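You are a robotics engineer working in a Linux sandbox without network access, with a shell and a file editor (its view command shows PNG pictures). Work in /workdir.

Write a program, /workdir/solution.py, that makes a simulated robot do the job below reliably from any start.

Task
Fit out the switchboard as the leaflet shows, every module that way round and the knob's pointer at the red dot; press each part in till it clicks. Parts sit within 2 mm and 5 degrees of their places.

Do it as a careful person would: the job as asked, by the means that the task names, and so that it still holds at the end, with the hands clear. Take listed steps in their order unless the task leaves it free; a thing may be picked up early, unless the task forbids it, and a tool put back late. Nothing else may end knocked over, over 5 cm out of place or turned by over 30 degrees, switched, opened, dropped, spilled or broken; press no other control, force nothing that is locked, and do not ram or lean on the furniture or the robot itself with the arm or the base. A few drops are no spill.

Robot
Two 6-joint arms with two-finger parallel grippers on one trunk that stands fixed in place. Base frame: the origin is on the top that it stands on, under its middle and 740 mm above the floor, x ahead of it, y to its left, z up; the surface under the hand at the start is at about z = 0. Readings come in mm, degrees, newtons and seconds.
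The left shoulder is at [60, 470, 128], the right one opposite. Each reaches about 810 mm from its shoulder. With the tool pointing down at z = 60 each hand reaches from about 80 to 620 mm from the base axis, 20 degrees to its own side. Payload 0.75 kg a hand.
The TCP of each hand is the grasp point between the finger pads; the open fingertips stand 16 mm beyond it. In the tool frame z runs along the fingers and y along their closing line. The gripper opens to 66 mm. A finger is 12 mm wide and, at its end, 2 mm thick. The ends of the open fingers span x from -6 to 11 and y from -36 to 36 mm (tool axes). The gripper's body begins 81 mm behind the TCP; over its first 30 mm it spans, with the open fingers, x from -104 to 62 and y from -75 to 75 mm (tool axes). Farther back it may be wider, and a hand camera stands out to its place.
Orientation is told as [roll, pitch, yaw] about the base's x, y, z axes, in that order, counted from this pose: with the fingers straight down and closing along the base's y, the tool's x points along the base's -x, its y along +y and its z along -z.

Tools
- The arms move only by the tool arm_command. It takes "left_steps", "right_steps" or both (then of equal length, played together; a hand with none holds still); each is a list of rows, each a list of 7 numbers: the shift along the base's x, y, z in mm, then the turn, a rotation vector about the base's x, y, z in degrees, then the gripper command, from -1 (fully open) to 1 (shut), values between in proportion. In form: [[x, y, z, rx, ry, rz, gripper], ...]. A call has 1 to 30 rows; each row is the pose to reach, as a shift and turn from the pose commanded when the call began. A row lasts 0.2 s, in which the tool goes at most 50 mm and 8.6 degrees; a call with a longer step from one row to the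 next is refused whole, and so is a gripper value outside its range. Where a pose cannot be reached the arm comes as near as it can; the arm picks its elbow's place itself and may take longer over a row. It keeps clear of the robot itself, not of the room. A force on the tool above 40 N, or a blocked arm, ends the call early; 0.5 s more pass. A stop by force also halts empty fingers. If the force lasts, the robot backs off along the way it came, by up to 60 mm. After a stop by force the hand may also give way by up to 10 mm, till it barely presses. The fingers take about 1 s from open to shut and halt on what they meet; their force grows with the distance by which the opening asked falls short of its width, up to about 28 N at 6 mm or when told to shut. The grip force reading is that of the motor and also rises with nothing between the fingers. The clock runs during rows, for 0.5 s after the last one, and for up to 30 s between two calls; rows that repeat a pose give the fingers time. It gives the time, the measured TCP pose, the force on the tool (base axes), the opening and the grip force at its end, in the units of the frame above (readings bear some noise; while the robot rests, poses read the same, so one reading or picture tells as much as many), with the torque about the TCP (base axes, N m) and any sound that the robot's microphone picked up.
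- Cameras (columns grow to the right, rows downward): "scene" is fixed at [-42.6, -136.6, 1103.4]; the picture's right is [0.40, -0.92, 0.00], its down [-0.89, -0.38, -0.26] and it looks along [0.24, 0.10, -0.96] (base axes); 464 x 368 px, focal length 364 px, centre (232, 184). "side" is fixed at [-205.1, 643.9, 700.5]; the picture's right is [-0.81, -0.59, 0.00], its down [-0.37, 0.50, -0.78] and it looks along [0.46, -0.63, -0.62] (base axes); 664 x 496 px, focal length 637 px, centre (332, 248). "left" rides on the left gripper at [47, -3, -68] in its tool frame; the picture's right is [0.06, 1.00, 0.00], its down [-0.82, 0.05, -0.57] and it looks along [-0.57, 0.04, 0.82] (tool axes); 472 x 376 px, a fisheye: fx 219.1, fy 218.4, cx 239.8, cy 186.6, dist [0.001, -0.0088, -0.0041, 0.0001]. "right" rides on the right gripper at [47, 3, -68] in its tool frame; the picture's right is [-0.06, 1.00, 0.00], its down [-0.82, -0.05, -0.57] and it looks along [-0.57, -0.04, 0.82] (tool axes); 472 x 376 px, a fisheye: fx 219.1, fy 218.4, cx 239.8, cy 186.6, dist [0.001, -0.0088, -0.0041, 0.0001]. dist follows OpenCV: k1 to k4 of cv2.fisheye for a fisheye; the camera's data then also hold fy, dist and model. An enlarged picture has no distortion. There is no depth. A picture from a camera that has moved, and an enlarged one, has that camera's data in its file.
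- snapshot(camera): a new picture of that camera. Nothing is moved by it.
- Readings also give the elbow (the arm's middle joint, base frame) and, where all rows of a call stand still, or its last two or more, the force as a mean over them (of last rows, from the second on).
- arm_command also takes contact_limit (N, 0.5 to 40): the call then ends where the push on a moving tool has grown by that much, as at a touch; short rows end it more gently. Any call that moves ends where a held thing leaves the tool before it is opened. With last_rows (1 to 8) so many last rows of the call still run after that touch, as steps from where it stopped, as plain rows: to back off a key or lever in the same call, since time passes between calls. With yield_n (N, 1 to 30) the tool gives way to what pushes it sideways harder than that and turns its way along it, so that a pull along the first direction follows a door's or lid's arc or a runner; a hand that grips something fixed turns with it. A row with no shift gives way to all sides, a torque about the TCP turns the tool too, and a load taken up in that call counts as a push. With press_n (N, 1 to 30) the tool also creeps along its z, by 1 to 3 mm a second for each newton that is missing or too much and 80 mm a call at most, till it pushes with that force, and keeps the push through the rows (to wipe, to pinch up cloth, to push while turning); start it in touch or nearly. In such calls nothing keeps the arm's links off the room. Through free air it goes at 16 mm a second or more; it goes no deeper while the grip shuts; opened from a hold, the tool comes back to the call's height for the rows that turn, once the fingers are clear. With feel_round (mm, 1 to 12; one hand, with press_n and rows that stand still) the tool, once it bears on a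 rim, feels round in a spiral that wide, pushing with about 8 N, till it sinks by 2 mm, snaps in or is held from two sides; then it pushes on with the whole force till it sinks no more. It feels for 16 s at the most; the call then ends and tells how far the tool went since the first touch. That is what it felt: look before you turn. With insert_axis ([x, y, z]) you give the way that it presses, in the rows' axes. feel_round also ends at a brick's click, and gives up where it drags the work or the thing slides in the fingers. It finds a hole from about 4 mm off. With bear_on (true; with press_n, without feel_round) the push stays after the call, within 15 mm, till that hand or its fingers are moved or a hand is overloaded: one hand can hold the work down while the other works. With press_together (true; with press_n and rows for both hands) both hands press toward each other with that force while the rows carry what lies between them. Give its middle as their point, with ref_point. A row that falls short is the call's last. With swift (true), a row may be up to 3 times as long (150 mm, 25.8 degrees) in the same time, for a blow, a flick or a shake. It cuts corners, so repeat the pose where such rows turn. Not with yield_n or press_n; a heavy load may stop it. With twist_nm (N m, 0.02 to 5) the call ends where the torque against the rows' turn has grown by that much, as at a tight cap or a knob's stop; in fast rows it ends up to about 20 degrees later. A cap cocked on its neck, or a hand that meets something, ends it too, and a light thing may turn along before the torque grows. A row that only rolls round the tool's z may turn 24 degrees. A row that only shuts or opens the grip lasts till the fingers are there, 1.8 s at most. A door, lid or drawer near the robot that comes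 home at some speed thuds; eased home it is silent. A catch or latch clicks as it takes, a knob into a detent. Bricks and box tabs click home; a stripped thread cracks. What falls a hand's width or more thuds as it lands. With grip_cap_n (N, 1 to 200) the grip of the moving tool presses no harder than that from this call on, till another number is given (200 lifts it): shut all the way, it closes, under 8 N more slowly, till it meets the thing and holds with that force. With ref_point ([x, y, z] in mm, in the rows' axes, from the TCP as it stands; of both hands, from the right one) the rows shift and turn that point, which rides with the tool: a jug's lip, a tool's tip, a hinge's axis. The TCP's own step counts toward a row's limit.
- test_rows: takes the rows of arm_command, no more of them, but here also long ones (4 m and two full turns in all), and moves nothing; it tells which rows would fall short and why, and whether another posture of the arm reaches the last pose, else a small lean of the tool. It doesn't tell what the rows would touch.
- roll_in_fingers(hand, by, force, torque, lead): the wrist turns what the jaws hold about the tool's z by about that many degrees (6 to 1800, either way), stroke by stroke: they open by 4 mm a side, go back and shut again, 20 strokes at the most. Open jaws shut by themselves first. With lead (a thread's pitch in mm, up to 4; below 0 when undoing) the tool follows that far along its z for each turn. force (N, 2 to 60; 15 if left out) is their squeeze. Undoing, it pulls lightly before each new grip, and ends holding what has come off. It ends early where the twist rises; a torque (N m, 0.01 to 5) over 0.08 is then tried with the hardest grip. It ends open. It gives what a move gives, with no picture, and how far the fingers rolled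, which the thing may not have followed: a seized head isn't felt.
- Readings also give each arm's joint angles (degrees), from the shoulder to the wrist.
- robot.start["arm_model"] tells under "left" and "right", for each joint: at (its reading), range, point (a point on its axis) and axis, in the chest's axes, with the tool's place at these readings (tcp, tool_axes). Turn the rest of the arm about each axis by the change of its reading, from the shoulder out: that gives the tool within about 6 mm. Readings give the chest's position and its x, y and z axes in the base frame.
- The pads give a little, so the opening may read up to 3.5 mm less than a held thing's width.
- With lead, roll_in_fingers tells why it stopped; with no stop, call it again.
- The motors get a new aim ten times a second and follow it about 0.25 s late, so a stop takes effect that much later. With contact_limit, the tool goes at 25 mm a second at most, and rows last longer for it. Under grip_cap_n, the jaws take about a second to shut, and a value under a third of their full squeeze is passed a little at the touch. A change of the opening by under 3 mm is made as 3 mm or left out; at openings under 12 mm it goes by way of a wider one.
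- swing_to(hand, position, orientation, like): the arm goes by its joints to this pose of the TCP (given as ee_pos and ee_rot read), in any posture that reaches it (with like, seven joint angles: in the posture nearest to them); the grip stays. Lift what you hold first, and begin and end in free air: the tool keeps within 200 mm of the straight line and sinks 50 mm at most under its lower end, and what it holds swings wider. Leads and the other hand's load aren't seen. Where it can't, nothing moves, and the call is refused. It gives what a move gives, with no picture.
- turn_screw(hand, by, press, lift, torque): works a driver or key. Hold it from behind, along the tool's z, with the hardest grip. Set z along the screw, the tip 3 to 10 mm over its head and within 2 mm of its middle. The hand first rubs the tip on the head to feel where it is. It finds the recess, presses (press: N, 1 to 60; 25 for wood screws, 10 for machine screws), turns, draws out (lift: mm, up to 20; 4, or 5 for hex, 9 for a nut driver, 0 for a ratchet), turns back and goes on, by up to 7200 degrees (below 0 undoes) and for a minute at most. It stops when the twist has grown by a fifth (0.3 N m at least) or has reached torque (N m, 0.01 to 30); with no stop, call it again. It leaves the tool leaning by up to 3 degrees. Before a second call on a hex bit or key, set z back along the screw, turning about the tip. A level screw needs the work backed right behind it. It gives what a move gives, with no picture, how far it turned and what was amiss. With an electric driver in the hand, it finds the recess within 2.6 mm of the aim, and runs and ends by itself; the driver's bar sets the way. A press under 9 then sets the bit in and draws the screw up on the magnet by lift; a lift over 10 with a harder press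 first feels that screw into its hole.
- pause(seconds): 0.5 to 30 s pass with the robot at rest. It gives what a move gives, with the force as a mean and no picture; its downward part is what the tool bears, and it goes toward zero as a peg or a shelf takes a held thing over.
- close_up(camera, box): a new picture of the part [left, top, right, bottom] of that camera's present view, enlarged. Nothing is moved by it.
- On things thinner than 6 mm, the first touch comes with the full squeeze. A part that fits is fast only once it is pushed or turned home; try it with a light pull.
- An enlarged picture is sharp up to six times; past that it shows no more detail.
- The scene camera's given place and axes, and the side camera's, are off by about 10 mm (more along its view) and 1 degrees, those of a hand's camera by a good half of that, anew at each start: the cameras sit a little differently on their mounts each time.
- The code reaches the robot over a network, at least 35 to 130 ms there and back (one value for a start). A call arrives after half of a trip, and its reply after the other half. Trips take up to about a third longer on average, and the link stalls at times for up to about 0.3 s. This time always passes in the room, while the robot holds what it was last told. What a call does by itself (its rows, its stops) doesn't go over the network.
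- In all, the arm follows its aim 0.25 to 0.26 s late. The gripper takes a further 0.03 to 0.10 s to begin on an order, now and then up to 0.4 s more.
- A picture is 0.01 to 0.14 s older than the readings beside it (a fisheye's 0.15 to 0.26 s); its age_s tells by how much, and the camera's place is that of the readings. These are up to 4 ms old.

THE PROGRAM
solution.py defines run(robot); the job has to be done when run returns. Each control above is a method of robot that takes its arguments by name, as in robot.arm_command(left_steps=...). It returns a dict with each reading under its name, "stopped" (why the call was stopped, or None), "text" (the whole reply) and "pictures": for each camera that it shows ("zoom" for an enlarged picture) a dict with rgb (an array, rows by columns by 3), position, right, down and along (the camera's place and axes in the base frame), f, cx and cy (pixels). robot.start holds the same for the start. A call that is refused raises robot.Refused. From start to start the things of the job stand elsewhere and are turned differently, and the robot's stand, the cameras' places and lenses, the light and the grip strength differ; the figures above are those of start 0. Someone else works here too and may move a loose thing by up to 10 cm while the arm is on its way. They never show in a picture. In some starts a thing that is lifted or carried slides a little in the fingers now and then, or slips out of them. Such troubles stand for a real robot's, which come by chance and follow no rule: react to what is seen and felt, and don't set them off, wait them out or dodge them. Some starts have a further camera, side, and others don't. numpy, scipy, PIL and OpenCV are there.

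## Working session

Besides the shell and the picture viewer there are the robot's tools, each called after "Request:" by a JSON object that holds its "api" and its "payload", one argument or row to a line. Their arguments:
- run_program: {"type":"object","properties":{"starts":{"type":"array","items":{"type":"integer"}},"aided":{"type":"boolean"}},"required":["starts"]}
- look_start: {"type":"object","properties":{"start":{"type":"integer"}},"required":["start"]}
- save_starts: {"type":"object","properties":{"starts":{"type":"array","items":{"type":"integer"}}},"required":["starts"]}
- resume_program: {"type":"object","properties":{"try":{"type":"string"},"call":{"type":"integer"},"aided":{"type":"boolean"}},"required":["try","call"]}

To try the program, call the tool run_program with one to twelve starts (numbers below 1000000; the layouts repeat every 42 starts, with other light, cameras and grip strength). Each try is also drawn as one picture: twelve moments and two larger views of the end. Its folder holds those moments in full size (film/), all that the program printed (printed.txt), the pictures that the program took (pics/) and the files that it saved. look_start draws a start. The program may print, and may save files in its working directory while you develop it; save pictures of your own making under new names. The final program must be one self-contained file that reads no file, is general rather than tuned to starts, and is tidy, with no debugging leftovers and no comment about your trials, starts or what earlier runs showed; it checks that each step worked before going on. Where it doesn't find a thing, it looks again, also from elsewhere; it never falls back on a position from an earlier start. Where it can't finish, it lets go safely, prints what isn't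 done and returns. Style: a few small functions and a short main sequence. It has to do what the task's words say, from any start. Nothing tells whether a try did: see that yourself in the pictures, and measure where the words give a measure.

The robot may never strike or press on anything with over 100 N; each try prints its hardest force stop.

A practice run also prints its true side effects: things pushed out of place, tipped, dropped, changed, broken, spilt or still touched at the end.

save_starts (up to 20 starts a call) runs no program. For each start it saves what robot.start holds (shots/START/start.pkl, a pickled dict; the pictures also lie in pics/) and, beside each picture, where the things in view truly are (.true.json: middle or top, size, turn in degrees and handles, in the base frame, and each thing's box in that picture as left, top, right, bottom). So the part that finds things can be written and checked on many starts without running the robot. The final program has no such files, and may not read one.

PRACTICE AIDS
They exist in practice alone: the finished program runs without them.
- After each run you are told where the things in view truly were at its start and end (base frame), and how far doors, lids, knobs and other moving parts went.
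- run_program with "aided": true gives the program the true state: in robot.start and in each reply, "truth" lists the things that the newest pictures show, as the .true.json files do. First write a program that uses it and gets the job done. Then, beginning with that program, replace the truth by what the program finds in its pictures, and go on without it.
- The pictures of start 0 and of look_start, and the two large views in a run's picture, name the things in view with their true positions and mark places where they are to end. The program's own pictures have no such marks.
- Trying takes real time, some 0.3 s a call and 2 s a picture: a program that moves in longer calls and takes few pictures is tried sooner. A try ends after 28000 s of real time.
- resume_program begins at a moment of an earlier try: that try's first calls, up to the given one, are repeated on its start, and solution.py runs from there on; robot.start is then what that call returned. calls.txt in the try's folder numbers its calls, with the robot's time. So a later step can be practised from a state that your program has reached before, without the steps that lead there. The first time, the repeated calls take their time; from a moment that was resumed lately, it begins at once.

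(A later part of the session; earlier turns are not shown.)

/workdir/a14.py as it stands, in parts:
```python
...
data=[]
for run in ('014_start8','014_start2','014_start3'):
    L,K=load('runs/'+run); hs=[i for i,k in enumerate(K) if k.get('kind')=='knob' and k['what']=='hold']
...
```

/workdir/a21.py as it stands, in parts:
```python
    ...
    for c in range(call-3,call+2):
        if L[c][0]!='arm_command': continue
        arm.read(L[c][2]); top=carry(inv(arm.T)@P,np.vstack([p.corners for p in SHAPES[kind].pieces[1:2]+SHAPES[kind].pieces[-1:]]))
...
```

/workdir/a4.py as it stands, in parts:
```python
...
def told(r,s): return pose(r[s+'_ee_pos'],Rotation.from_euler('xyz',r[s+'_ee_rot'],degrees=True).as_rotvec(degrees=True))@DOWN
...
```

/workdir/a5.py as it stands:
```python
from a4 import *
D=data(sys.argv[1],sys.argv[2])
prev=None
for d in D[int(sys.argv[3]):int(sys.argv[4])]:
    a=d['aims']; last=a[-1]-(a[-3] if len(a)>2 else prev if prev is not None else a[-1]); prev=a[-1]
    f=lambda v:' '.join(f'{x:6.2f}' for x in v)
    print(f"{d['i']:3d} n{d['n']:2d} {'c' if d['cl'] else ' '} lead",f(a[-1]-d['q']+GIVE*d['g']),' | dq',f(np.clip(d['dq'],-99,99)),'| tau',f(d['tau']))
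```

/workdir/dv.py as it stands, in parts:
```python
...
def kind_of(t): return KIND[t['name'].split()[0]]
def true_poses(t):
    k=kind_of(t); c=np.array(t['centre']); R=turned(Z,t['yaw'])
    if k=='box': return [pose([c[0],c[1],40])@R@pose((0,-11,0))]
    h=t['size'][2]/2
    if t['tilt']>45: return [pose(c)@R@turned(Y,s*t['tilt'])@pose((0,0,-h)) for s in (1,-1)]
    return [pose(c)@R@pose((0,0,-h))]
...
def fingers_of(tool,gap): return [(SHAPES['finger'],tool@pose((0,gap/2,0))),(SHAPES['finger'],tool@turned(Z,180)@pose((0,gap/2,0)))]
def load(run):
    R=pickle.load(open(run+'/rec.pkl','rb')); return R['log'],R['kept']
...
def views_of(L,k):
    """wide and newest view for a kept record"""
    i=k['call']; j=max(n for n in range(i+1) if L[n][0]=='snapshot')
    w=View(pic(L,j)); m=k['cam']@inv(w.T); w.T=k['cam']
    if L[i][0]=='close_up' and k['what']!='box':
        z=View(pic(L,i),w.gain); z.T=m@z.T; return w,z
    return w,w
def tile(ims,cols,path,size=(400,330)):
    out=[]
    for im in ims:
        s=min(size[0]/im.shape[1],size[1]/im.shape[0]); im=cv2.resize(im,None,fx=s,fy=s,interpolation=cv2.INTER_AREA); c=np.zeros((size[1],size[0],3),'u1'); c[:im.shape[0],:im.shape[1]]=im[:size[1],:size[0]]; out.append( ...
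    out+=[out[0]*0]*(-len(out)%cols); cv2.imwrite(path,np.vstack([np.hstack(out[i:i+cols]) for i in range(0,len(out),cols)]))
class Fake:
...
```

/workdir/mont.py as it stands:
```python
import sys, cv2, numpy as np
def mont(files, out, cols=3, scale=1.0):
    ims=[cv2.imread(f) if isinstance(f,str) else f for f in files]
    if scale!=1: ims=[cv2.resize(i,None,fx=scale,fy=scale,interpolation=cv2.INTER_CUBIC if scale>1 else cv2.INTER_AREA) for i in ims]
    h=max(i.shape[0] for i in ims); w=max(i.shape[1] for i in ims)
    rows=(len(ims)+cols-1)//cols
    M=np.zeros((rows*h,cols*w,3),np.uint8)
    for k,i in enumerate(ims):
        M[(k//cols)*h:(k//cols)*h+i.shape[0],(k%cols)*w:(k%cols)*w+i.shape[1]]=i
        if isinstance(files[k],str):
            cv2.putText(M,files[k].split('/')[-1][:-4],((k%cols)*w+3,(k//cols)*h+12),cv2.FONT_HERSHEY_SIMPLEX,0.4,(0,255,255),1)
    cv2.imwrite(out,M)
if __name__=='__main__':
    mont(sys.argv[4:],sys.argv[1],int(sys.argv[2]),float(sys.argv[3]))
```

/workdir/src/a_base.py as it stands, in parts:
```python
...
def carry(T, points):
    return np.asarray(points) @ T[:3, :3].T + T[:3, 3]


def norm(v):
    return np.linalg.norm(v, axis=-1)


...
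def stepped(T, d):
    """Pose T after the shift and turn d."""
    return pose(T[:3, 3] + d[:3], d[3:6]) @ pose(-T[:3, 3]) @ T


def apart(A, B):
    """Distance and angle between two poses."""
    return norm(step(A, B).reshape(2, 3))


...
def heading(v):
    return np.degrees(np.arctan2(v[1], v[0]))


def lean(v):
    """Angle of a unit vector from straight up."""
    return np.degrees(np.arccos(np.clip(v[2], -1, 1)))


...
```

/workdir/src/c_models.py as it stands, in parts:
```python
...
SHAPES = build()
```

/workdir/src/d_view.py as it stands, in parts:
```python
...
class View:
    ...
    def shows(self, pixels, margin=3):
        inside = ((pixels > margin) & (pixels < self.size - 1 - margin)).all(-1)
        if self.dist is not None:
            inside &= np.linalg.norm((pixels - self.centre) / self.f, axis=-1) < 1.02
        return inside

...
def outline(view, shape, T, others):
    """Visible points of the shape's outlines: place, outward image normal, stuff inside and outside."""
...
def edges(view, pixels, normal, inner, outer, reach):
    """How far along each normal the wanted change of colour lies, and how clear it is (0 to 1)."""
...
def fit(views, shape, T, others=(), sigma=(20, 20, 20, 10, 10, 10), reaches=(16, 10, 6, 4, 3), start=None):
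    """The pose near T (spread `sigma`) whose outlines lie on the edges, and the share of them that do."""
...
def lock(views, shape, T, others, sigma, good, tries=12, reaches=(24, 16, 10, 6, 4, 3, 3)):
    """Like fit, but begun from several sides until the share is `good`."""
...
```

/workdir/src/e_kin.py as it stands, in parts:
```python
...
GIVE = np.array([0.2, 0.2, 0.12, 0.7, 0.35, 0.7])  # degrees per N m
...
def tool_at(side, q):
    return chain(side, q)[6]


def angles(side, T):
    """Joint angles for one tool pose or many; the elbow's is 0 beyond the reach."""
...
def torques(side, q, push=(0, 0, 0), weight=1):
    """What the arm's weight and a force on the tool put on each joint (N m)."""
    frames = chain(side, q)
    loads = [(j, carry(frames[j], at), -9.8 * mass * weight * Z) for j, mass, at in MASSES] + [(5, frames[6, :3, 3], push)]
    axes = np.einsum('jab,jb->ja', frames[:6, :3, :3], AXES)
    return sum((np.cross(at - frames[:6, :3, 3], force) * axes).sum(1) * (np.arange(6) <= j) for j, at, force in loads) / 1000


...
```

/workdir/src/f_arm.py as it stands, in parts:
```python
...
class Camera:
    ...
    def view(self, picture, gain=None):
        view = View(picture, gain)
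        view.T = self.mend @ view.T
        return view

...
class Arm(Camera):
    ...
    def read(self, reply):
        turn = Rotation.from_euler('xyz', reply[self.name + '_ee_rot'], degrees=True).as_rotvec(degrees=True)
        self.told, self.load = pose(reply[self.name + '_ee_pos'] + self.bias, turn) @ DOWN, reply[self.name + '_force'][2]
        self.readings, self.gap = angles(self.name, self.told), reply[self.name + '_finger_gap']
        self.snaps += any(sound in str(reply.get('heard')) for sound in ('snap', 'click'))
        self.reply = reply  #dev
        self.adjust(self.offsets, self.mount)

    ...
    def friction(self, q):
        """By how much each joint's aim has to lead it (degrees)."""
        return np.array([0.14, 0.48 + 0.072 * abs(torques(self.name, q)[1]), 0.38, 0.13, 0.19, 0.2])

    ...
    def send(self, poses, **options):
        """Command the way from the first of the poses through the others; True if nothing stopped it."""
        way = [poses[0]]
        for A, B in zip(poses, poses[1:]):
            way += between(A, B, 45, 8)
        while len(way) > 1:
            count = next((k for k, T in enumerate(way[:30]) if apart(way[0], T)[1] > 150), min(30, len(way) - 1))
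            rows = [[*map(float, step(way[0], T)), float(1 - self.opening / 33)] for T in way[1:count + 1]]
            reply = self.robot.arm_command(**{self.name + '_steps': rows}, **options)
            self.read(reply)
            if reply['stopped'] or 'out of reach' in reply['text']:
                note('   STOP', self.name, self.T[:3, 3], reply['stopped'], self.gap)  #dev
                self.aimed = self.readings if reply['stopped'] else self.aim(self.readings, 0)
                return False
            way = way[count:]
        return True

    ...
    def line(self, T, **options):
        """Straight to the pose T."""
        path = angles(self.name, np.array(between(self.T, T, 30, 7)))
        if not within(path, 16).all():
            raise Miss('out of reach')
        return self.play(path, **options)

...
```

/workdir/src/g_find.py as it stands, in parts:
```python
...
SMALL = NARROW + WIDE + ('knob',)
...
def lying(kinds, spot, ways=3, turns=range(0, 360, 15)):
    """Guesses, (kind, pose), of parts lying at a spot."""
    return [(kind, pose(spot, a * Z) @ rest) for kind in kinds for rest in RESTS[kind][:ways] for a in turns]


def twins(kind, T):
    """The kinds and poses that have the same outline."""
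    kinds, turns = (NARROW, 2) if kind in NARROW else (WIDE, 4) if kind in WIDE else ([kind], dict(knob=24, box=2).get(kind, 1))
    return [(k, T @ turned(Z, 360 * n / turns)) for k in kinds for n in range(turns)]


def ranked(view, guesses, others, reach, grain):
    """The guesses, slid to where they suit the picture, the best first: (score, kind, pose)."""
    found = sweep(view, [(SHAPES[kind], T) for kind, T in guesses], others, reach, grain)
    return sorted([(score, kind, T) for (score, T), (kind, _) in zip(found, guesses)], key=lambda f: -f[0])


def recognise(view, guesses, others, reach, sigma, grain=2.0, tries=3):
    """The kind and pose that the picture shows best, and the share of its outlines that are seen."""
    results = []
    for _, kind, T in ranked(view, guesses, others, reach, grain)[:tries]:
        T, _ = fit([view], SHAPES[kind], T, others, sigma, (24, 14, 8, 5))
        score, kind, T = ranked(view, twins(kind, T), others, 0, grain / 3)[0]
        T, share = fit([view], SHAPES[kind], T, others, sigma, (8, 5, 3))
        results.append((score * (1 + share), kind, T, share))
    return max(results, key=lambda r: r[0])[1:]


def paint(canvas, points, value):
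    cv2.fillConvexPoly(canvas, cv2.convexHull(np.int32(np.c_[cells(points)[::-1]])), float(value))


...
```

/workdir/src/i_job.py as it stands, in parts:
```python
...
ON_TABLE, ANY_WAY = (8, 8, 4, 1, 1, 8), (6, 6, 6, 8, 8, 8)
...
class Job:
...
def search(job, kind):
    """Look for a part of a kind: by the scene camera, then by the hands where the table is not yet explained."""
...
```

```bash
cd /workdir; python3 - <<'EOF'
from dv import *
for run,calls,side in (('017_start45',range(650,656),'left'),('014_start2',range(86,93),'right')):
    L,K=load('runs/'+run)
    for i in calls:
        n,k,r=L[i]
        if n!='arm_command': continue
        rows=np.array(k[side+'_steps']); t=r['text']; j=max(c for c in range(i) if L[c][0]=='arm_command')
        print(i,len(rows),'last',rows[-1,:3].round(),'moved',(np.array(r[side+'_ee_pos'])-L[j][2][side+'_ee_pos']).round(),t[t.index('can: ')+5:].split('\n')[0][:330] if 'out of reach' in t else '')
EOF
for x in "45 445" "60 263" "60 761"; do set -- $x; echo == $x; awk -v e=$2 '$1>e-48 && $1<=e && /off/' runs/017_start$1/notes.txt | cut -c1-100; done
```

```text
651 30 last [424. 330.  92.] moved [85. 28. 14.] row 7 (row 7: the arm would meet the robot's body; short by 23.0 mm and 1.0 degrees)
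652 30 last [346. 413.  86.] moved [ 0. -1.  1.] row 1 (row 1: the arm would meet the robot's body; short by 16.0 mm and 1.0 degrees)
653 27 last [379. 307.  44.] moved [ 0. -0.  0.] row 1 (row 1: the arm would meet the robot's body; short by 16.0 mm and 1.0 degrees)
654 30 last [346. 414.  87.] moved [0. 0. 0.] row 1 (row 1: the arm would meet the robot's body; short by 17.0 mm and 1.0 degrees)
655 30 last [346. 413.  82.] moved [ 0. -0.  0.] row 1 (row 1: the arm would meet the robot's body; short by 18.0 mm and 1.0 degrees)
87 4 last [ -2.  -3. -28.] moved [ -1.  -1. -10.] row 1 (row 1: the arm would meet the robot's body; short by 4.0 mm and 0.0 degrees)
88 4 last [ -1.  -1. -23.] moved [-0. -1. -0.] row 1 (row 1: the arm would meet the robot's body; short by 12.0 mm and 1.0 degrees)
89 5 last [ -2.   0. -38.] moved [ 0.  0. -0.] row 1 (row 1: the arm would meet the robot's body; short by 19.0 mm and 1.0 degrees)
90 5 last [ -2.   0. -38.] moved [-0. -0. -0.] row 1 (row 1: the arm would meet the robot's body; short by 19.0 mm and 0.0 degrees)
91 5 last [ -2.   0. -38.] moved [-0. -0. -0.] row 1 (row 1: the arm would meet the robot's body; short by 19.0 mm and 0.0 degrees)
92 1 last [0. 0. 0.] moved [-0. -0. -0.] 
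== 45 445
 399   off [-1.1   2.06 29.35 -0.08 -0.2  -0.04] 2.35
 402   off [-0.69  0.15 24.44  0.02 -0.67 -0.02] 0.72
 406   off [ 0.09 -1.77 36.07 -0.41  0.62  0.05] 1.78
 409   off [ 0.41  0.23 37.52 -0.16 -0.11 -0.38] 0.63
 412   off [-0.17 -1.09 28.74 -0.24  0.02  0.14] 1.14
 415   off [ 0.76 -0.93 24.81  0.18  0.09 -0.22] 1.28
 418   off [ 0.91  2.84 29.11  0.14 -0.27  0.35] 3.08
 421   off [-1.17 -0.96 18.15 -0.37  0.97  0.08] 1.54
 424   off [-0.79  0.71 31.33  0.06 -0.7   0.05] 1.08
 427   off [ 1.58  0.66 32.    0.65 -0.1  -0.05] 1.74
 430   off [-1.57 -1.86 21.34 -0.34  0.4  -0.14] 2.49
 433   off [-1.34 -0.82 19.93 -0.33  0.38  0.01] 1.57
 436   off [ 2.96  2.76 31.66  0.43 -1.28  0.2 ] 4.13
 439   off [-1.46 -1.82 25.92 -0.51 -0.61 -0.32] 2.46
 442   off [ 1.77  2.7  25.98  0.78  0.52  0.12] 3.27
 445   off [-2.13 -1.37 19.6  -0.4   1.4   0.15] 2.59
== 60 263
 224   off [-2.4  -0.55 47.3  -0.2   0.28  0.19] 2.54
 227   off [ 0.44  0.93 38.43 -0.01 -0.09 -0.18] 1.09
 230   off [ 0.39  0.63 28.11 -0.14  0.22 -0.15] 0.79
 233   off [-1.05  0.59 21.5   0.3   1.18  0.63] 1.47
 236   off [ 0.15 -1.04 20.58  0.02 -0.38 -0.17] 1.09
 239   off [-1.74  0.74 22.86  0.57  0.58  0.69] 2.18
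 242   off [ 1.22 -1.7  27.76 -0.62 -1.   -0.77] 2.39
 245   off [ 2.2   0.45 33.04  0.11 -0.75 -0.21] 2.34
 248   off [-0.62 -0.98 23.71  0.16  0.64  0.45] 1.32
 251   off [-1.95  1.37 21.    0.82  1.52  0.56] 2.62
 254   off [ 1.05 -0.01 28.74 -0.9  -1.66 -0.56] 1.28
 257   off [ 1.25 -0.06 30.7   0.13 -0.78 -0.16] 1.31
 260   off [ 0.83 -0.67 25.85 -0.07  0.32 -0.42] 1.23
 263   off [-2.36  0.98 20.32  0.22  1.69  0.98] 2.97
== 60 761
 722   off [ 0.54  1.43 46.79  0.14  0.99 -0.28] 1.62
 725   off [-0.66  0.07 32.91 -0.4   1.   -0.16] 0.73
 728   off [ 0.49  0.58 29.11  0.29  0.01 -0.01] 0.76
 731   off [-1.27 -0.06 23.    0.29  0.01  0.16] 1.33
 734   off [ 0.79  0.84 27.01  0.22 -0.45  0.26] 1.25
 737   off [ 1.04  0.47 25.08  0.37 -0.42  0.23] 1.23
 740   off [-1.31  0.26 30.67 -0.25  0.35  0.02] 1.34
 743   off [ 0.81 -0.23 27.93 -0.21 -0.03 -0.12] 0.89
 746   off [-0.47 -1.23 20.79 -0.41  0.03 -0.23] 1.38
 749   off [-1.69 -0.84 18.94  0.5   1.27  0.66] 2.17
 752   off [ 0.87  0.74 28.37 -0.77 -0.53 -0.8 ] 1.46
 755   off [ 0.68  0.64 28.02  0.33 -0.3   0.38] 1.08
 758   off [-1.42 -0.88 24.55  0.35  0.16  0.34] 1.81
 761   off [ 1.83  2.34 25.2   0.02 -0.43 -0.15] 3.03
```

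```bash
cd /workdir; cat > a22.py <<'EOF'
import re,glob,numpy as np
rows=[]
for f in glob.glob('runs/01[7]*/notes.txt'):
    N=open(f).read().split('\n'); kind=None; n=0
    for i,l in enumerate(N):
        m=re.search(r'route (\w+)',l); kind=m[1] if m else kind
        if ' off [' in l:
            n+=1
            if '  in [' in N[i+1]:
                v=np.array(re.search(r'\[(.*?)\]',l)[1].split(),float); w=np.array(re.search(r'\[(.*?)\]',N[i+1])[1].split(),float)
                ok='  in [' in N[i+2] and ' press ' in N[i+3]; rows.append((kind,n,float(l.split()[-1]),np.hypot(*w[:2]),w[2],ok)); n=0
for r in rows:
    if not r[-1]: print(r)
print(len(rows),'looks',np.bincount([r[1] for r in rows]))
EOF
python3 a22.py
cat > a23.py <<'EOF'
# joint errors of short moves, from the recorded rows
from dv import *
np.set_printoptions(precision=2)
for run in sys.argv[1:]:
    L,K=load('runs/'+run); job=Job(Fake(L[0][2]))
    for arm in job.arms:
        side=arm.name; C=None; D=[]; prev=None
        C=tool_at(side,arm.aimed)
        for n,k,r in L[1:]:
            if n!='arm_command' or side+'_steps' not in k: continue
            q0=arm.readings.copy(); arm.read(r); rows=np.array(k[side+'_steps']); a0=angles(side,C); C=stepped(C,rows[-1,:6]); a1=angles(side,C)
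            if r['stopped'] or 'out of reach' in r['text']: C=arm.told.copy(); continue
            if abs(r[side+'_force'][2])<9: D.append(np.r_[q0,arm.readings,a0,a1,arm.friction(arm.readings),GIVE*torques(side,arm.readings),len(rows)])
        D=np.array(D); q0,q1,a0,a1,band,sag=[D[:,6*i:6*i+6] for i in range(6)]
        lag=a1+sag-q1; d=q1-q0; out=[]
        for j in range(6):
            # pairs of close consecutive moves in opposite directions
            m=np.flatnonzero((np.abs(d[1:,j])>0.25)&(np.abs(d[:-1,j])>0.25)&(d[1:,j]*d[:-1,j]<0)&(np.abs(d[1:]).max(1)<12))
            h=(lag[m+1,j]-lag[m,j])*np.sign(d[m+1,j])/2
            out.append(f'{np.median(h):.2f}±{np.std(h):.2f}/{np.median(band[m,j]):.2f}({len(m)})' if len(m)>2 else '-')
        print(run,side,*out)
EOF
python3 a23.py 017_start{42,45,47,51,60} 2>&1 | cut -c1-200
```

```text
('light', 10, 0.68, np.float64(2.049780476051033), np.float64(19.38), False)
('socket', 4, 0.37, np.float64(1.0090094152187083), np.float64(16.98), False)
('power', 19, 0.17, np.float64(2.3505318547086316), np.float64(18.92), False)
('light', 8, 0.65, np.float64(1.650969412193939), np.float64(17.22), False)
('light', 12, 0.72, np.float64(1.0028459502834919), np.float64(17.41), False)
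('light', 19, 0.48, np.float64(1.691685549976709), np.float64(17.29), False)
67 looks [ 0  0  1  2 28 12  7  0  2  5  3  0  2  1  1  0  0  0  0  2  0  0  0  1]
017_start42 left 0.11±0.06/0.14(10) 0.99±0.52/0.97(18) 0.28±0.20/0.38(21) 0.08±0.09/0.13(21) 0.08±0.17/0.19(23) 0.12±0.14/0.20(38)
017_start42 right 0.05±0.06/0.14(14) 1.09±0.46/0.93(17) 0.14±0.18/0.38(15) 0.07±0.08/0.13(10) 0.05±0.13/0.19(21) 0.11±0.13/0.20(24)
017_start45 left 0.04±0.13/0.14(3) 0.04±0.57/0.96(5) 0.18±0.23/0.38(14) 0.04±0.08/0.13(9) 0.04±0.19/0.19(8) 0.04±0.18/0.20(15)
017_start45 right 0.07±0.05/0.14(19) 1.14±0.32/1.02(18) 0.10±0.31/0.38(46) 0.06±0.10/0.13(37) 0.11±0.23/0.19(41) 0.12±0.12/0.20(45)
017_start47 left 0.11±0.05/0.14(16) 0.45±0.53/0.96(18) 0.20±0.24/0.38(38) 0.10±0.07/0.13(20) -0.00±0.19/0.19(28) 0.12±0.12/0.20(35)
017_start47 right 0.08±0.06/0.14(21) 0.75±0.55/0.88(13) 0.14±0.24/0.38(36) 0.04±0.09/0.13(23) 0.02±0.19/0.19(34) 0.07±0.13/0.20(31)
017_start51 left 0.09±0.06/0.14(6) 0.95±0.53/0.87(13) 0.24±0.26/0.38(21) 0.02±0.10/0.13(23) 0.11±0.18/0.19(23) 0.12±0.11/0.20(16)
017_start51 right 0.09±0.06/0.14(7) 1.02±0.43/1.01(16) 0.21±0.20/0.38(14) 0.02±0.08/0.13(17) 0.09±0.18/0.19(17) 0.10±0.14/0.20(16)
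017_start60 left 0.09±0.05/0.14(20) 1.21±0.57/1.02(21) 0.20±0.23/0.38(32) 0.14±0.09/0.13(18) 0.15±0.17/0.19(32) 0.14±0.12/0.20(38)
017_start60 right 0.06±0.08/0.14(15) 0.91±0.56/0.90(23) 0.25±0.22/0.38(30) 0.07±0.07/0.13(26) 0.10±0.15/0.19(33) 0.06±0.13/0.20(28)
```

```bash
cd /workdir; cat plot.py | head -20; cat > a24.py <<'EOF'
from dv import *
import re
S=[]
for run in sys.argv[1:]:
    L,K=load('runs/'+run); job=Job(Fake(L[0][2]))
    for arm in job.arms:
        side=arm.name; C=tool_at(side,arm.aimed); seq=[]
        for i,(n,k,r) in enumerate(L[1:],1):
            if n!='arm_command' or side+'_steps' not in k: continue
            q0=arm.readings.copy(); arm.read(r); rows=np.array(k[side+'_steps']); a0=angles(side,C); A=angles(side,np.array([stepped(C,x[:6]) for x in rows])); C=stepped(C,rows[-1,:6])
            if r['stopped'] or 'out of reach' in r['text']: C=arm.told.copy(); continue
            isl=i+1<len(L) and L[i+1][0]=='snapshot' and r[side+'_gripper_force']>5 and arm.T[2,3]>60
            if isl: seq.append(dict(q0=q0,q1=arm.readings.copy(),a0=a0,A=A,band=arm.friction(arm.readings),sag=GIVE*torques(side,arm.readings),F=r[side+'_force'],run=run,i=i,side=side,tq=torques(side,arm.readings)))
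            elif seq:
                if len(seq)>=4: S.append(seq)
                seq=[]
pickle.dump(S,open('seqs.pkl','wb')); print(len(S),sum(map(len,S)))
EOF
python3 a24.py 017_start{42,43,45,46,47,48,51,60}
cat > a25.py <<'EOF'
from dv import *
S=pickle.load(open('seqs.pkl','rb')); ims=[]
for j in range(6):
    im=np.full((400,520,3),255,'u1'); sx=(1.5,3,3,1.5,3,1.5)[j]; sy=(0.4,1.6,0.9,0.4,0.6,0.5)[j]
    cv2.line(im,(260,0),(260,400),(200,200,200)); cv2.line(im,(0,200),(520,200),(200,200,200))
    for seq in S:
        lag=np.array([e['A'][-1][j]+e['sag'][j]-e['q1'][j] for e in seq]); d=np.array([e['q1'][j]-e['q0'][j] for e in seq])
        if lag.max()-lag.min()<seq[0]['band'][j]*0.7: continue
        lag-=(lag.max()+lag.min())/2
        for x,y,e in zip(d[1:],lag[1:],seq[1:]): cv2.circle(im,(int(260+260*np.clip(x/sx,-.98,.98)),int(200-200*y/sy)),2,(0,0,255) if abs(e['F'][2])>9 else (200,0,0),-1)
    b=S[0][0]['band'][j]
    for s in (-1,1): cv2.line(im,(0,int(200+s*200*b/sy)),(520,int(200+s*200*b/sy)),(0,180,0))
    cv2.putText(im,f'j{j+1} x+-{sx} y+-{sy}',(5,15),0,0.5,(0,0,0)); ims.append(im)
tile(ims,3,'v/a25.png',(520,400))
EOF
python3 a25.py
```

```text
import numpy as np, cv2
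def scatter(x,y,c=None,title='',w=330,h=240,line=False,img=None):
    im=np.full((h,w,3),255,'u1'); x=np.array(x,float); y=np.array(y,float)
    x0,x1,y0,y1=x.min(),x.max()+1e-9,y.min(),y.max()+1e-9
    fx=lambda v:int(35+(v-x0)/(x1-x0)*(w-45)); fy=lambda v:int(h-20-(v-y0)/(y1-y0)*(h-40))
    if x0<0<x1: cv2.line(im,(fx(0),20),(fx(0),h-20),(200,200,200))
    if y0<0<y1: cv2.line(im,(35,fy(0)),(w-10,fy(0)),(200,200,200))
    col=np.zeros((len(x),3),int) if c is None else cv2.applyColorMap(np.uint8(255*(np.array(c)-np.min(c))/(np.ptp(c)+1e-9))[:,None],cv2.COLORMAP_JET)[:,0].astype(int)
    for i,(a,b,k) in enumerate(zip(x,y,col)):
        cv2.circle(im,(fx(a),fy(b)),2,tuple(map(int,k)),-1)
        if line and i: cv2.line(im,(fx(x[i-1]),fy(y[i-1])),(fx(a),fy(b)),(170,170,170))
    T=lambda s,p: cv2.putText(im,s,p,0,0.38,(0,0,0),1,cv2.LINE_AA)
    T(title,(60,12)); T(f'{y1:.2f}',(0,24)); T(f'{y0:.2f}',(0,h-20)); T(f'{x0:.2f}',(30,h-5)); T(f'{x1:.2f}',(w-45,h-5))
    return im
def save(path,rows): cv2.imwrite(path,np.vstack([np.hstack(r) for r in rows]))
67 420
```

View /workdir/v/a25.png

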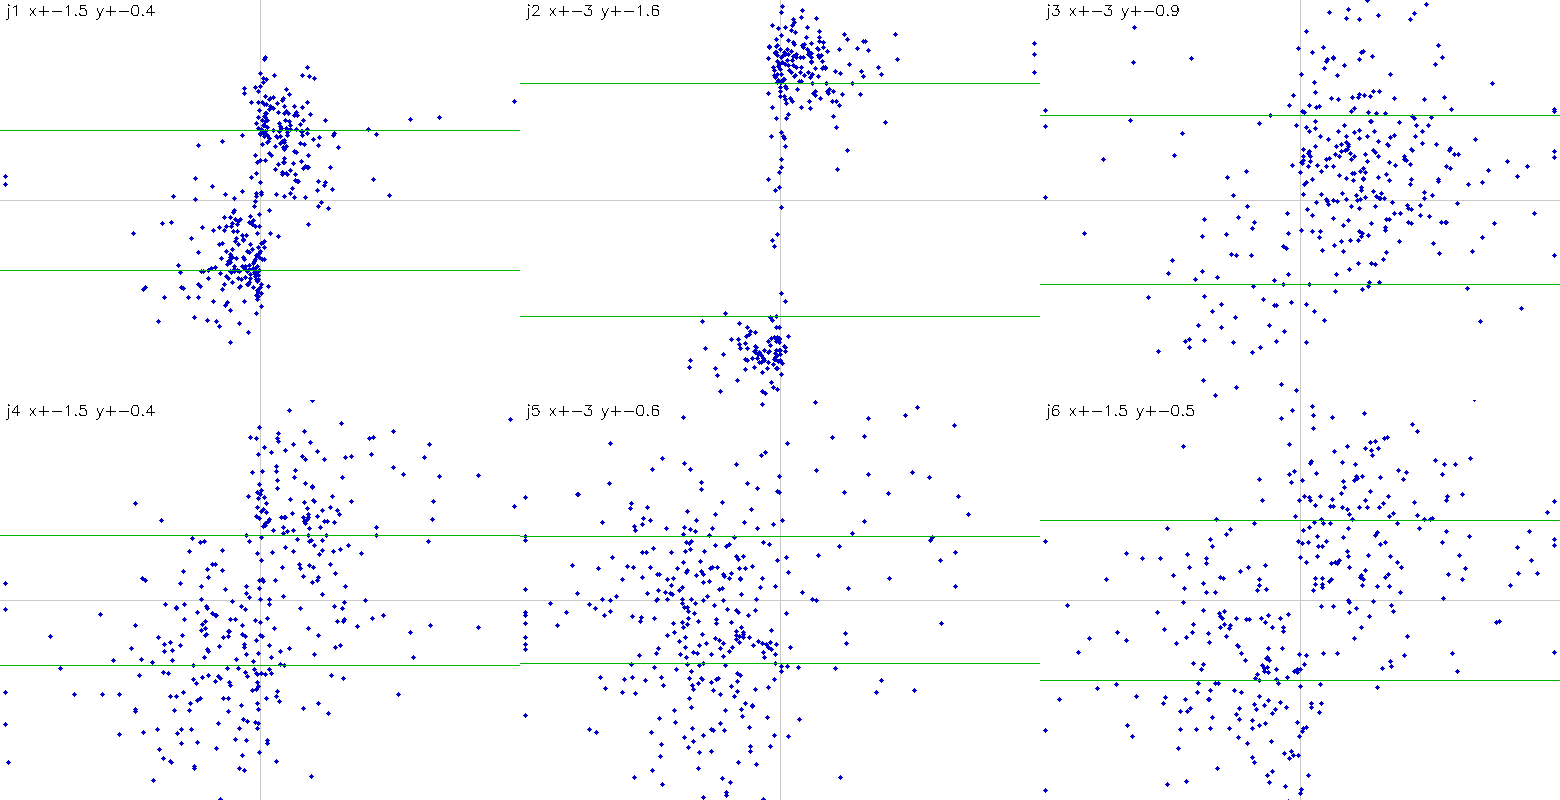

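```bash
cd /workdir; cat > a26.py <<'EOF'
from dv import *
for run in sys.argv[1:]:
    L,K=load('runs/'+run); job=Job(Fake(L[0][2]))
    for arm in job.arms:
        D=[];P=[]
        for n,k,r in L[1:]:
            if n!='arm_command' or arm.name+'_steps' not in k: continue
            arm.read(r); q=np.array(r[arm.name+'_joint angles'])[[0,1,3,4,5,6]]; D.append(arm.readings-q); P.append(q)
        D=np.array(D); P=np.array(P); m=np.abs(np.diff(P,axis=0)).max(1)<4
        print(run,arm.name,'mean',D.mean(0),'sd',D.std(0),'sd of change in short moves',np.diff(D,axis=0)[m].std(0)/2**.5)
EOF
python3 a26.py 017_start45 017_start60; grep -n "def \|^#" a3.py a4.py a5.py | head
```

```text
017_start45 left mean [-113.09   -0.13    0.16  -17.01   -0.02   10.98] sd [ 92.1    0.12   0.18  42.18   0.08 138.94] sd of change in short moves [0.39 0.04 0.06 0.74 0.06 1.27]
017_start45 right mean [ 0.1  -0.1   0.2  -0.01 -0.13  0.14] sd [0.07 0.09 0.13 0.09 0.08 0.1 ] sd of change in short moves [0.03 0.05 0.07 0.04 0.06 0.05]
017_start60 left mean [-112.3    -0.04    0.01    1.5     0.01   23.84] sd [ 38.23   0.05   0.07  34.02   0.07 121.73] sd of change in short moves [0.31 0.05 0.06 0.62 0.05 0.95]
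017_start60 right mean [ 0.1  -0.05  0.17  0.01 -0.12  0.14] sd [0.05 0.05 0.08 0.06 0.08 0.08] sd of change in short moves [0.03 0.04 0.05 0.04 0.05 0.05]
a3.py:3:def told(r,s): return pose(r[s+'_ee_pos'],Rotation.from_euler('xyz',r[s+'_ee_rot'],degrees=True).as_rotvec(degrees=True))@DOWN
a3.py:4:def cam(p):
a4.py:4:def told(r,s): return pose(r[s+'_ee_pos'],Rotation.from_euler('xyz',r[s+'_ee_rot'],degrees=True).as_rotvec(degrees=True))@DOWN
a4.py:5:def jac(s,q):
a4.py:7:def data(run,s):
a4.py:27:    def parts(x):
a4.py:29:    def res(x):
```

```bash
cd /workdir; cat > mkset.py <<'EOF'
# dataset of hand-camera looks at loose parts, with the truth
from dv import *
D=[]
for f in sorted(glob.glob('runs/01[2-9]*/rec.pkl')+glob.glob('runs/02*/rec.pkl')):
    run=f.split('/')[1]; L,K=load('runs/'+run)
    for k in K:
        if k.get('what')!='inspect' or k['kind']=='frame': continue
        tr=L[k['call']][2].get('truth') or []; m=carry(k['T'],SHAPES[k['kind']].middle)
        near=[t for t in tr if norm(t['centre']-m)<30]
        j=max(n for n in range(k['call']+1) if L[n][0]=='snapshot')
        w,z=views_of(L,k); z.rgb=np.float16(z.rgb); w.rgb=np.float16(w.rgb)
        D.append(dict(run=run,call=k['call'],k=k,w=w,z=z,t=near[0] if near else None,all=L[j][2].get('truth') or []))
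pickle.dump(D,open('/tmp/insp.pkl','wb')); print(len(D))
EOF
python3 mkset.py; python3 - <<'EOF'
s=open('/workdir/src/g_find.py').read()
old=s[s.index("def recognise("):s.index("def paint(")]
new='''def marks_seen(view, kind, T, others):
    """The share of the outlines of a part's marks that the picture shows."""
    index, _, *points = outline(view, SHAPES[kind], T, others)
    mark = SHAPES[kind].owners[index] > (kind != 'knob')
    if not mark.any():
        return 0
    slack = 1 + 0.5 * view.f[0] / norm(T[:3, 3] - view.T[:3, 3])
    off, clear = edges(view, *(a[mark] for a in points), int(slack) + 3)
    return (np.minimum(1, clear / 0.2) * (np.abs(off) < slack)).sum() / (mark.sum() + 8)


def recognise(view, guesses, others, reach, sigma, grain=2.0, tries=5):
    """The kind and pose that the picture shows best, and the share of its outlines that are seen."""
    results, tried = [], []
    for _, kind, T in ranked(view, guesses, others, reach, grain):
        if any(kind == k and apart(T, other)[1] < 25 for k, other in tried):
            continue
        T, _ = lock([view], SHAPES[kind], T, others, sigma, 0.6, 2, (24, 14, 8, 5))
        alike = ranked(view, twins(kind, T), others, 0, grain / 3)
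        tried += twins(kind, T)
        area, kind, T = max(alike, key=lambda f: f[0] / max(1, alike[0][0]) + 1.5 * marks_seen(view, *f[1:], others))
        T, share = fit([view], SHAPES[kind], T, others, sigma, (8, 5, 3))
        results.append((max(1, alike[0][0]) * share ** 2, kind, T, share))
        if len(results) == tries or share > 0.85:
            break
    return max(results, key=lambda r: r[0])[1:]


'''
open('/workdir/src/g_find.py','w').write(s.replace(old,new))
EOF
cat > t19.py <<'EOF'
from dv import *
D=pickle.load(open('/tmp/insp.pkl','rb'))[int(sys.argv[1])::2]; bad=0; sh=[]; t0=time.time(); dice=np.random.default_rng(0)
for d in D:
    z=d['z']; z.rgb=np.float32(z.rgb); k=d['k']; t=d['t']; oth=fingers_of(k['tool'],k['gap'])
    m=carry(k['T'],SHAPES[k['kind']].middle)
    oth+=[(SHAPES[kind_of(x)],true_poses(x)[0]) for x in d['all'] if kind_of(x)=='box']
    if sys.argv[2]=='scratch': kind,T,share=recognise(z,lying(SMALL,m*[1,1,0],6),oth,14,ON_TABLE)
    else: kind,T,share=recognise(z,[(k['kind'],stepped(k['T'],dice.normal(0,[3,3,2,1,1,4])))],oth,14,ON_TABLE)
    m=carry(T,SHAPES[kind].middle)
    if t is None: print(d['run'],d['call'],'empty',kind,round(share,2)); continue
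    dy=(heading(T[:3,0])-t['yaw']+180)%360-180 if t['tilt']<20 else 0
    ok=kind==kind_of(t) and norm(m-t['centre'])<8 and abs(lean(T[:3,2])-t['tilt'])<5 and abs(dy)<5
    sh.append(share)
    if not ok or share<0.6: print(d['run'],d['call'],'OK ' if ok else 'BAD',kind,kind_of(t),(m-t['centre']).round(),round(lean(T[:3,2])),t['tilt'],round(dy),round(share,2))
print(len(D),'share',np.percentile(sh,[5,25,50]),'time',(time.time()-t0)/len(D))
EOF
export OMP_NUM_THREADS=1; for m in track scratch; do python3 t19.py 0 $m > o1.txt & python3 t19.py 1 $m > o2.txt; wait; cat o1.txt o2.txt; done
```

```text
144
017_start43 53 OK  light light [-5. -1.  1.] 83 84 0 0.53
017_start45 602 OK  regulator regulator [-1.  5.  0.] 3 0 0 0.54
017_start46 132 empty bell 0.17
017_start47 315 OK  regulator regulator [ 0. -2. -5.] 3 0 1 0.58
017_start48 380 BAD fuse regulator [-2.  2.  2.] 83 78 0 0.65
72 share [0.62 0.72 0.84] time 0.0661869313981798
014_start3 261 BAD knob regulator [-6. -2. 14.] 2 0 -86 0.62
017_start43 276 empty bell 0.14
017_start45 270 empty bell 0.26
017_start45 537 BAD fuse regulator [-0.  5. -5.] 2 0 90 0.56
017_start48 53 OK  light light [-2. -1.  1.] 83 84 0 0.56
017_start48 59 OK  light light [-2. -1.  1.] 85 84 0 0.54
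017_start48 377 BAD regulator regulator [-1.  1.  1.] 84 78 0 0.55
017_start51 158 empty light 0.2
017_start51 309 BAD regulator regulator [ 4. -2. -7.] 2 0 -1 0.58
017_start60 643 empty fuse 0.07
017_start60 694 OK  power power [ 0. -0. -1.] 84 84 0 0.59
72 share [0.57 0.69 0.84] time 0.06608018610212538
017_start43 53 OK  light light [-5. -1.  1.] 83 84 0 0.55
017_start45 342 BAD knob light [ 8. -6. -1.] 180 84 0 0.21
017_start45 602 BAD fuse regulator [-3.  5. -6.] 180 0 -90 0.57
017_start46 132 empty knob 0.16
017_start48 131 BAD knob light [ 7. -3.  3.] 90 84 0 0.35
017_start48 380 BAD regulator regulator [ 3.  2. -4.] 180 78 0 0.51
017_start51 88 OK  light light [-1. -1.  1.] 84 84 0 0.49
72 share [0.53 0.72 0.87] time 1.7221805651982625
014_start3 261 BAD regulator regulator [  3.   8. -17.] 84 0 89 0.91
017_start43 71 BAD bell light [-4. -3. -1.] 84 84 0 0.4
017_start43 276 empty bell 0.18
017_start45 221 BAD bell light [ 3. -3.  1.] 83 84 0 0.46
017_start45 270 empty knob 0.19
017_start45 537 BAD fuse regulator [-2.  5. -6.] 180 0 -90 0.56
017_start46 142 BAD knob light [ 7. -5. -1.] 180 84 0 0.25
017_start48 53 OK  light light [-2. -1.  1.] 84 84 0 0.58
017_start48 59 OK  light light [-2. -1.  1.] 84 84 0 0.59
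017_start48 377 BAD regulator regulator [-1.  1.  1.] 84 78 0 0.54
017_start51 158 empty knob 0.37
017_start60 123 OK  light light [ 0. -0.  0.] 84 84 0 0.6
017_start60 643 empty light 0.15
017_start60 694 OK  power power [ 0. -0. -1.] 84 84 0 0.59
72 share [0.55 0.72 0.87] time 1.726557172007031
```

```bash
cd /workdir; ls; wc -l src/*.py; cat make.sh; nproc; free -g
```

```text
a1.py
a10.py
a11.py
a12.py
a13.py
a14.py
a15.py
a16.py
a17.py
a18.py
a19.py
a2.py
a20.py
a21.py
a22.py
a23.py
a24.py
a25.py
a26.py
a3.py
a4.py
a5.py
a6.py
a7.py
a8.py
a9.py
cal.pkl
calib.pkl
devlib.py
dv.py
exp1.py
exp2.py
exp3.py
exp4.py
exp5.py
exp6.py
knob.pkl
knob2.pkl
make.sh
mkset.py
mont.py
o1.txt
o2.txt
pics
plot.py
reach.pkl
rec.py
rect.py
replay.py
runs
seqs.pkl
shots
solution.py
src
start0
t1.py
t10.py
t11.py
t12.py
t13.py
t14.py
t15.py
t16.py
t17.py
t18.py
t19.py
t2.py
t3.py
t4.py
t5.py
t6.py
t6b.py
t7.py
t8.py
t9.py
v
x1.py
x2.py
   84 src/a_base.py
   88 src/b_shape.py
   63 src/c_models.py
  190 src/d_view.py
   56 src/e_kin.py
  114 src/f_arm.py
  106 src/g_find.py
  170 src/h_plan.py
  171 src/i_job.py
  296 src/j_handle.py
 1338 total
#!/bin/bash
# make.sh dev | final
cd /workdir
if [ "$1" = final ]; then cat src/*.py | grep -v '#dev' > solution.py; else cat src/*.py rec.py > solution.py; fi
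python3 -c "import solution" && wc -l solution.py
2
               total        used        free      shared  buff/cache   available
Mem:               3           0           3           0           0           3
Swap:              0           0           0
```

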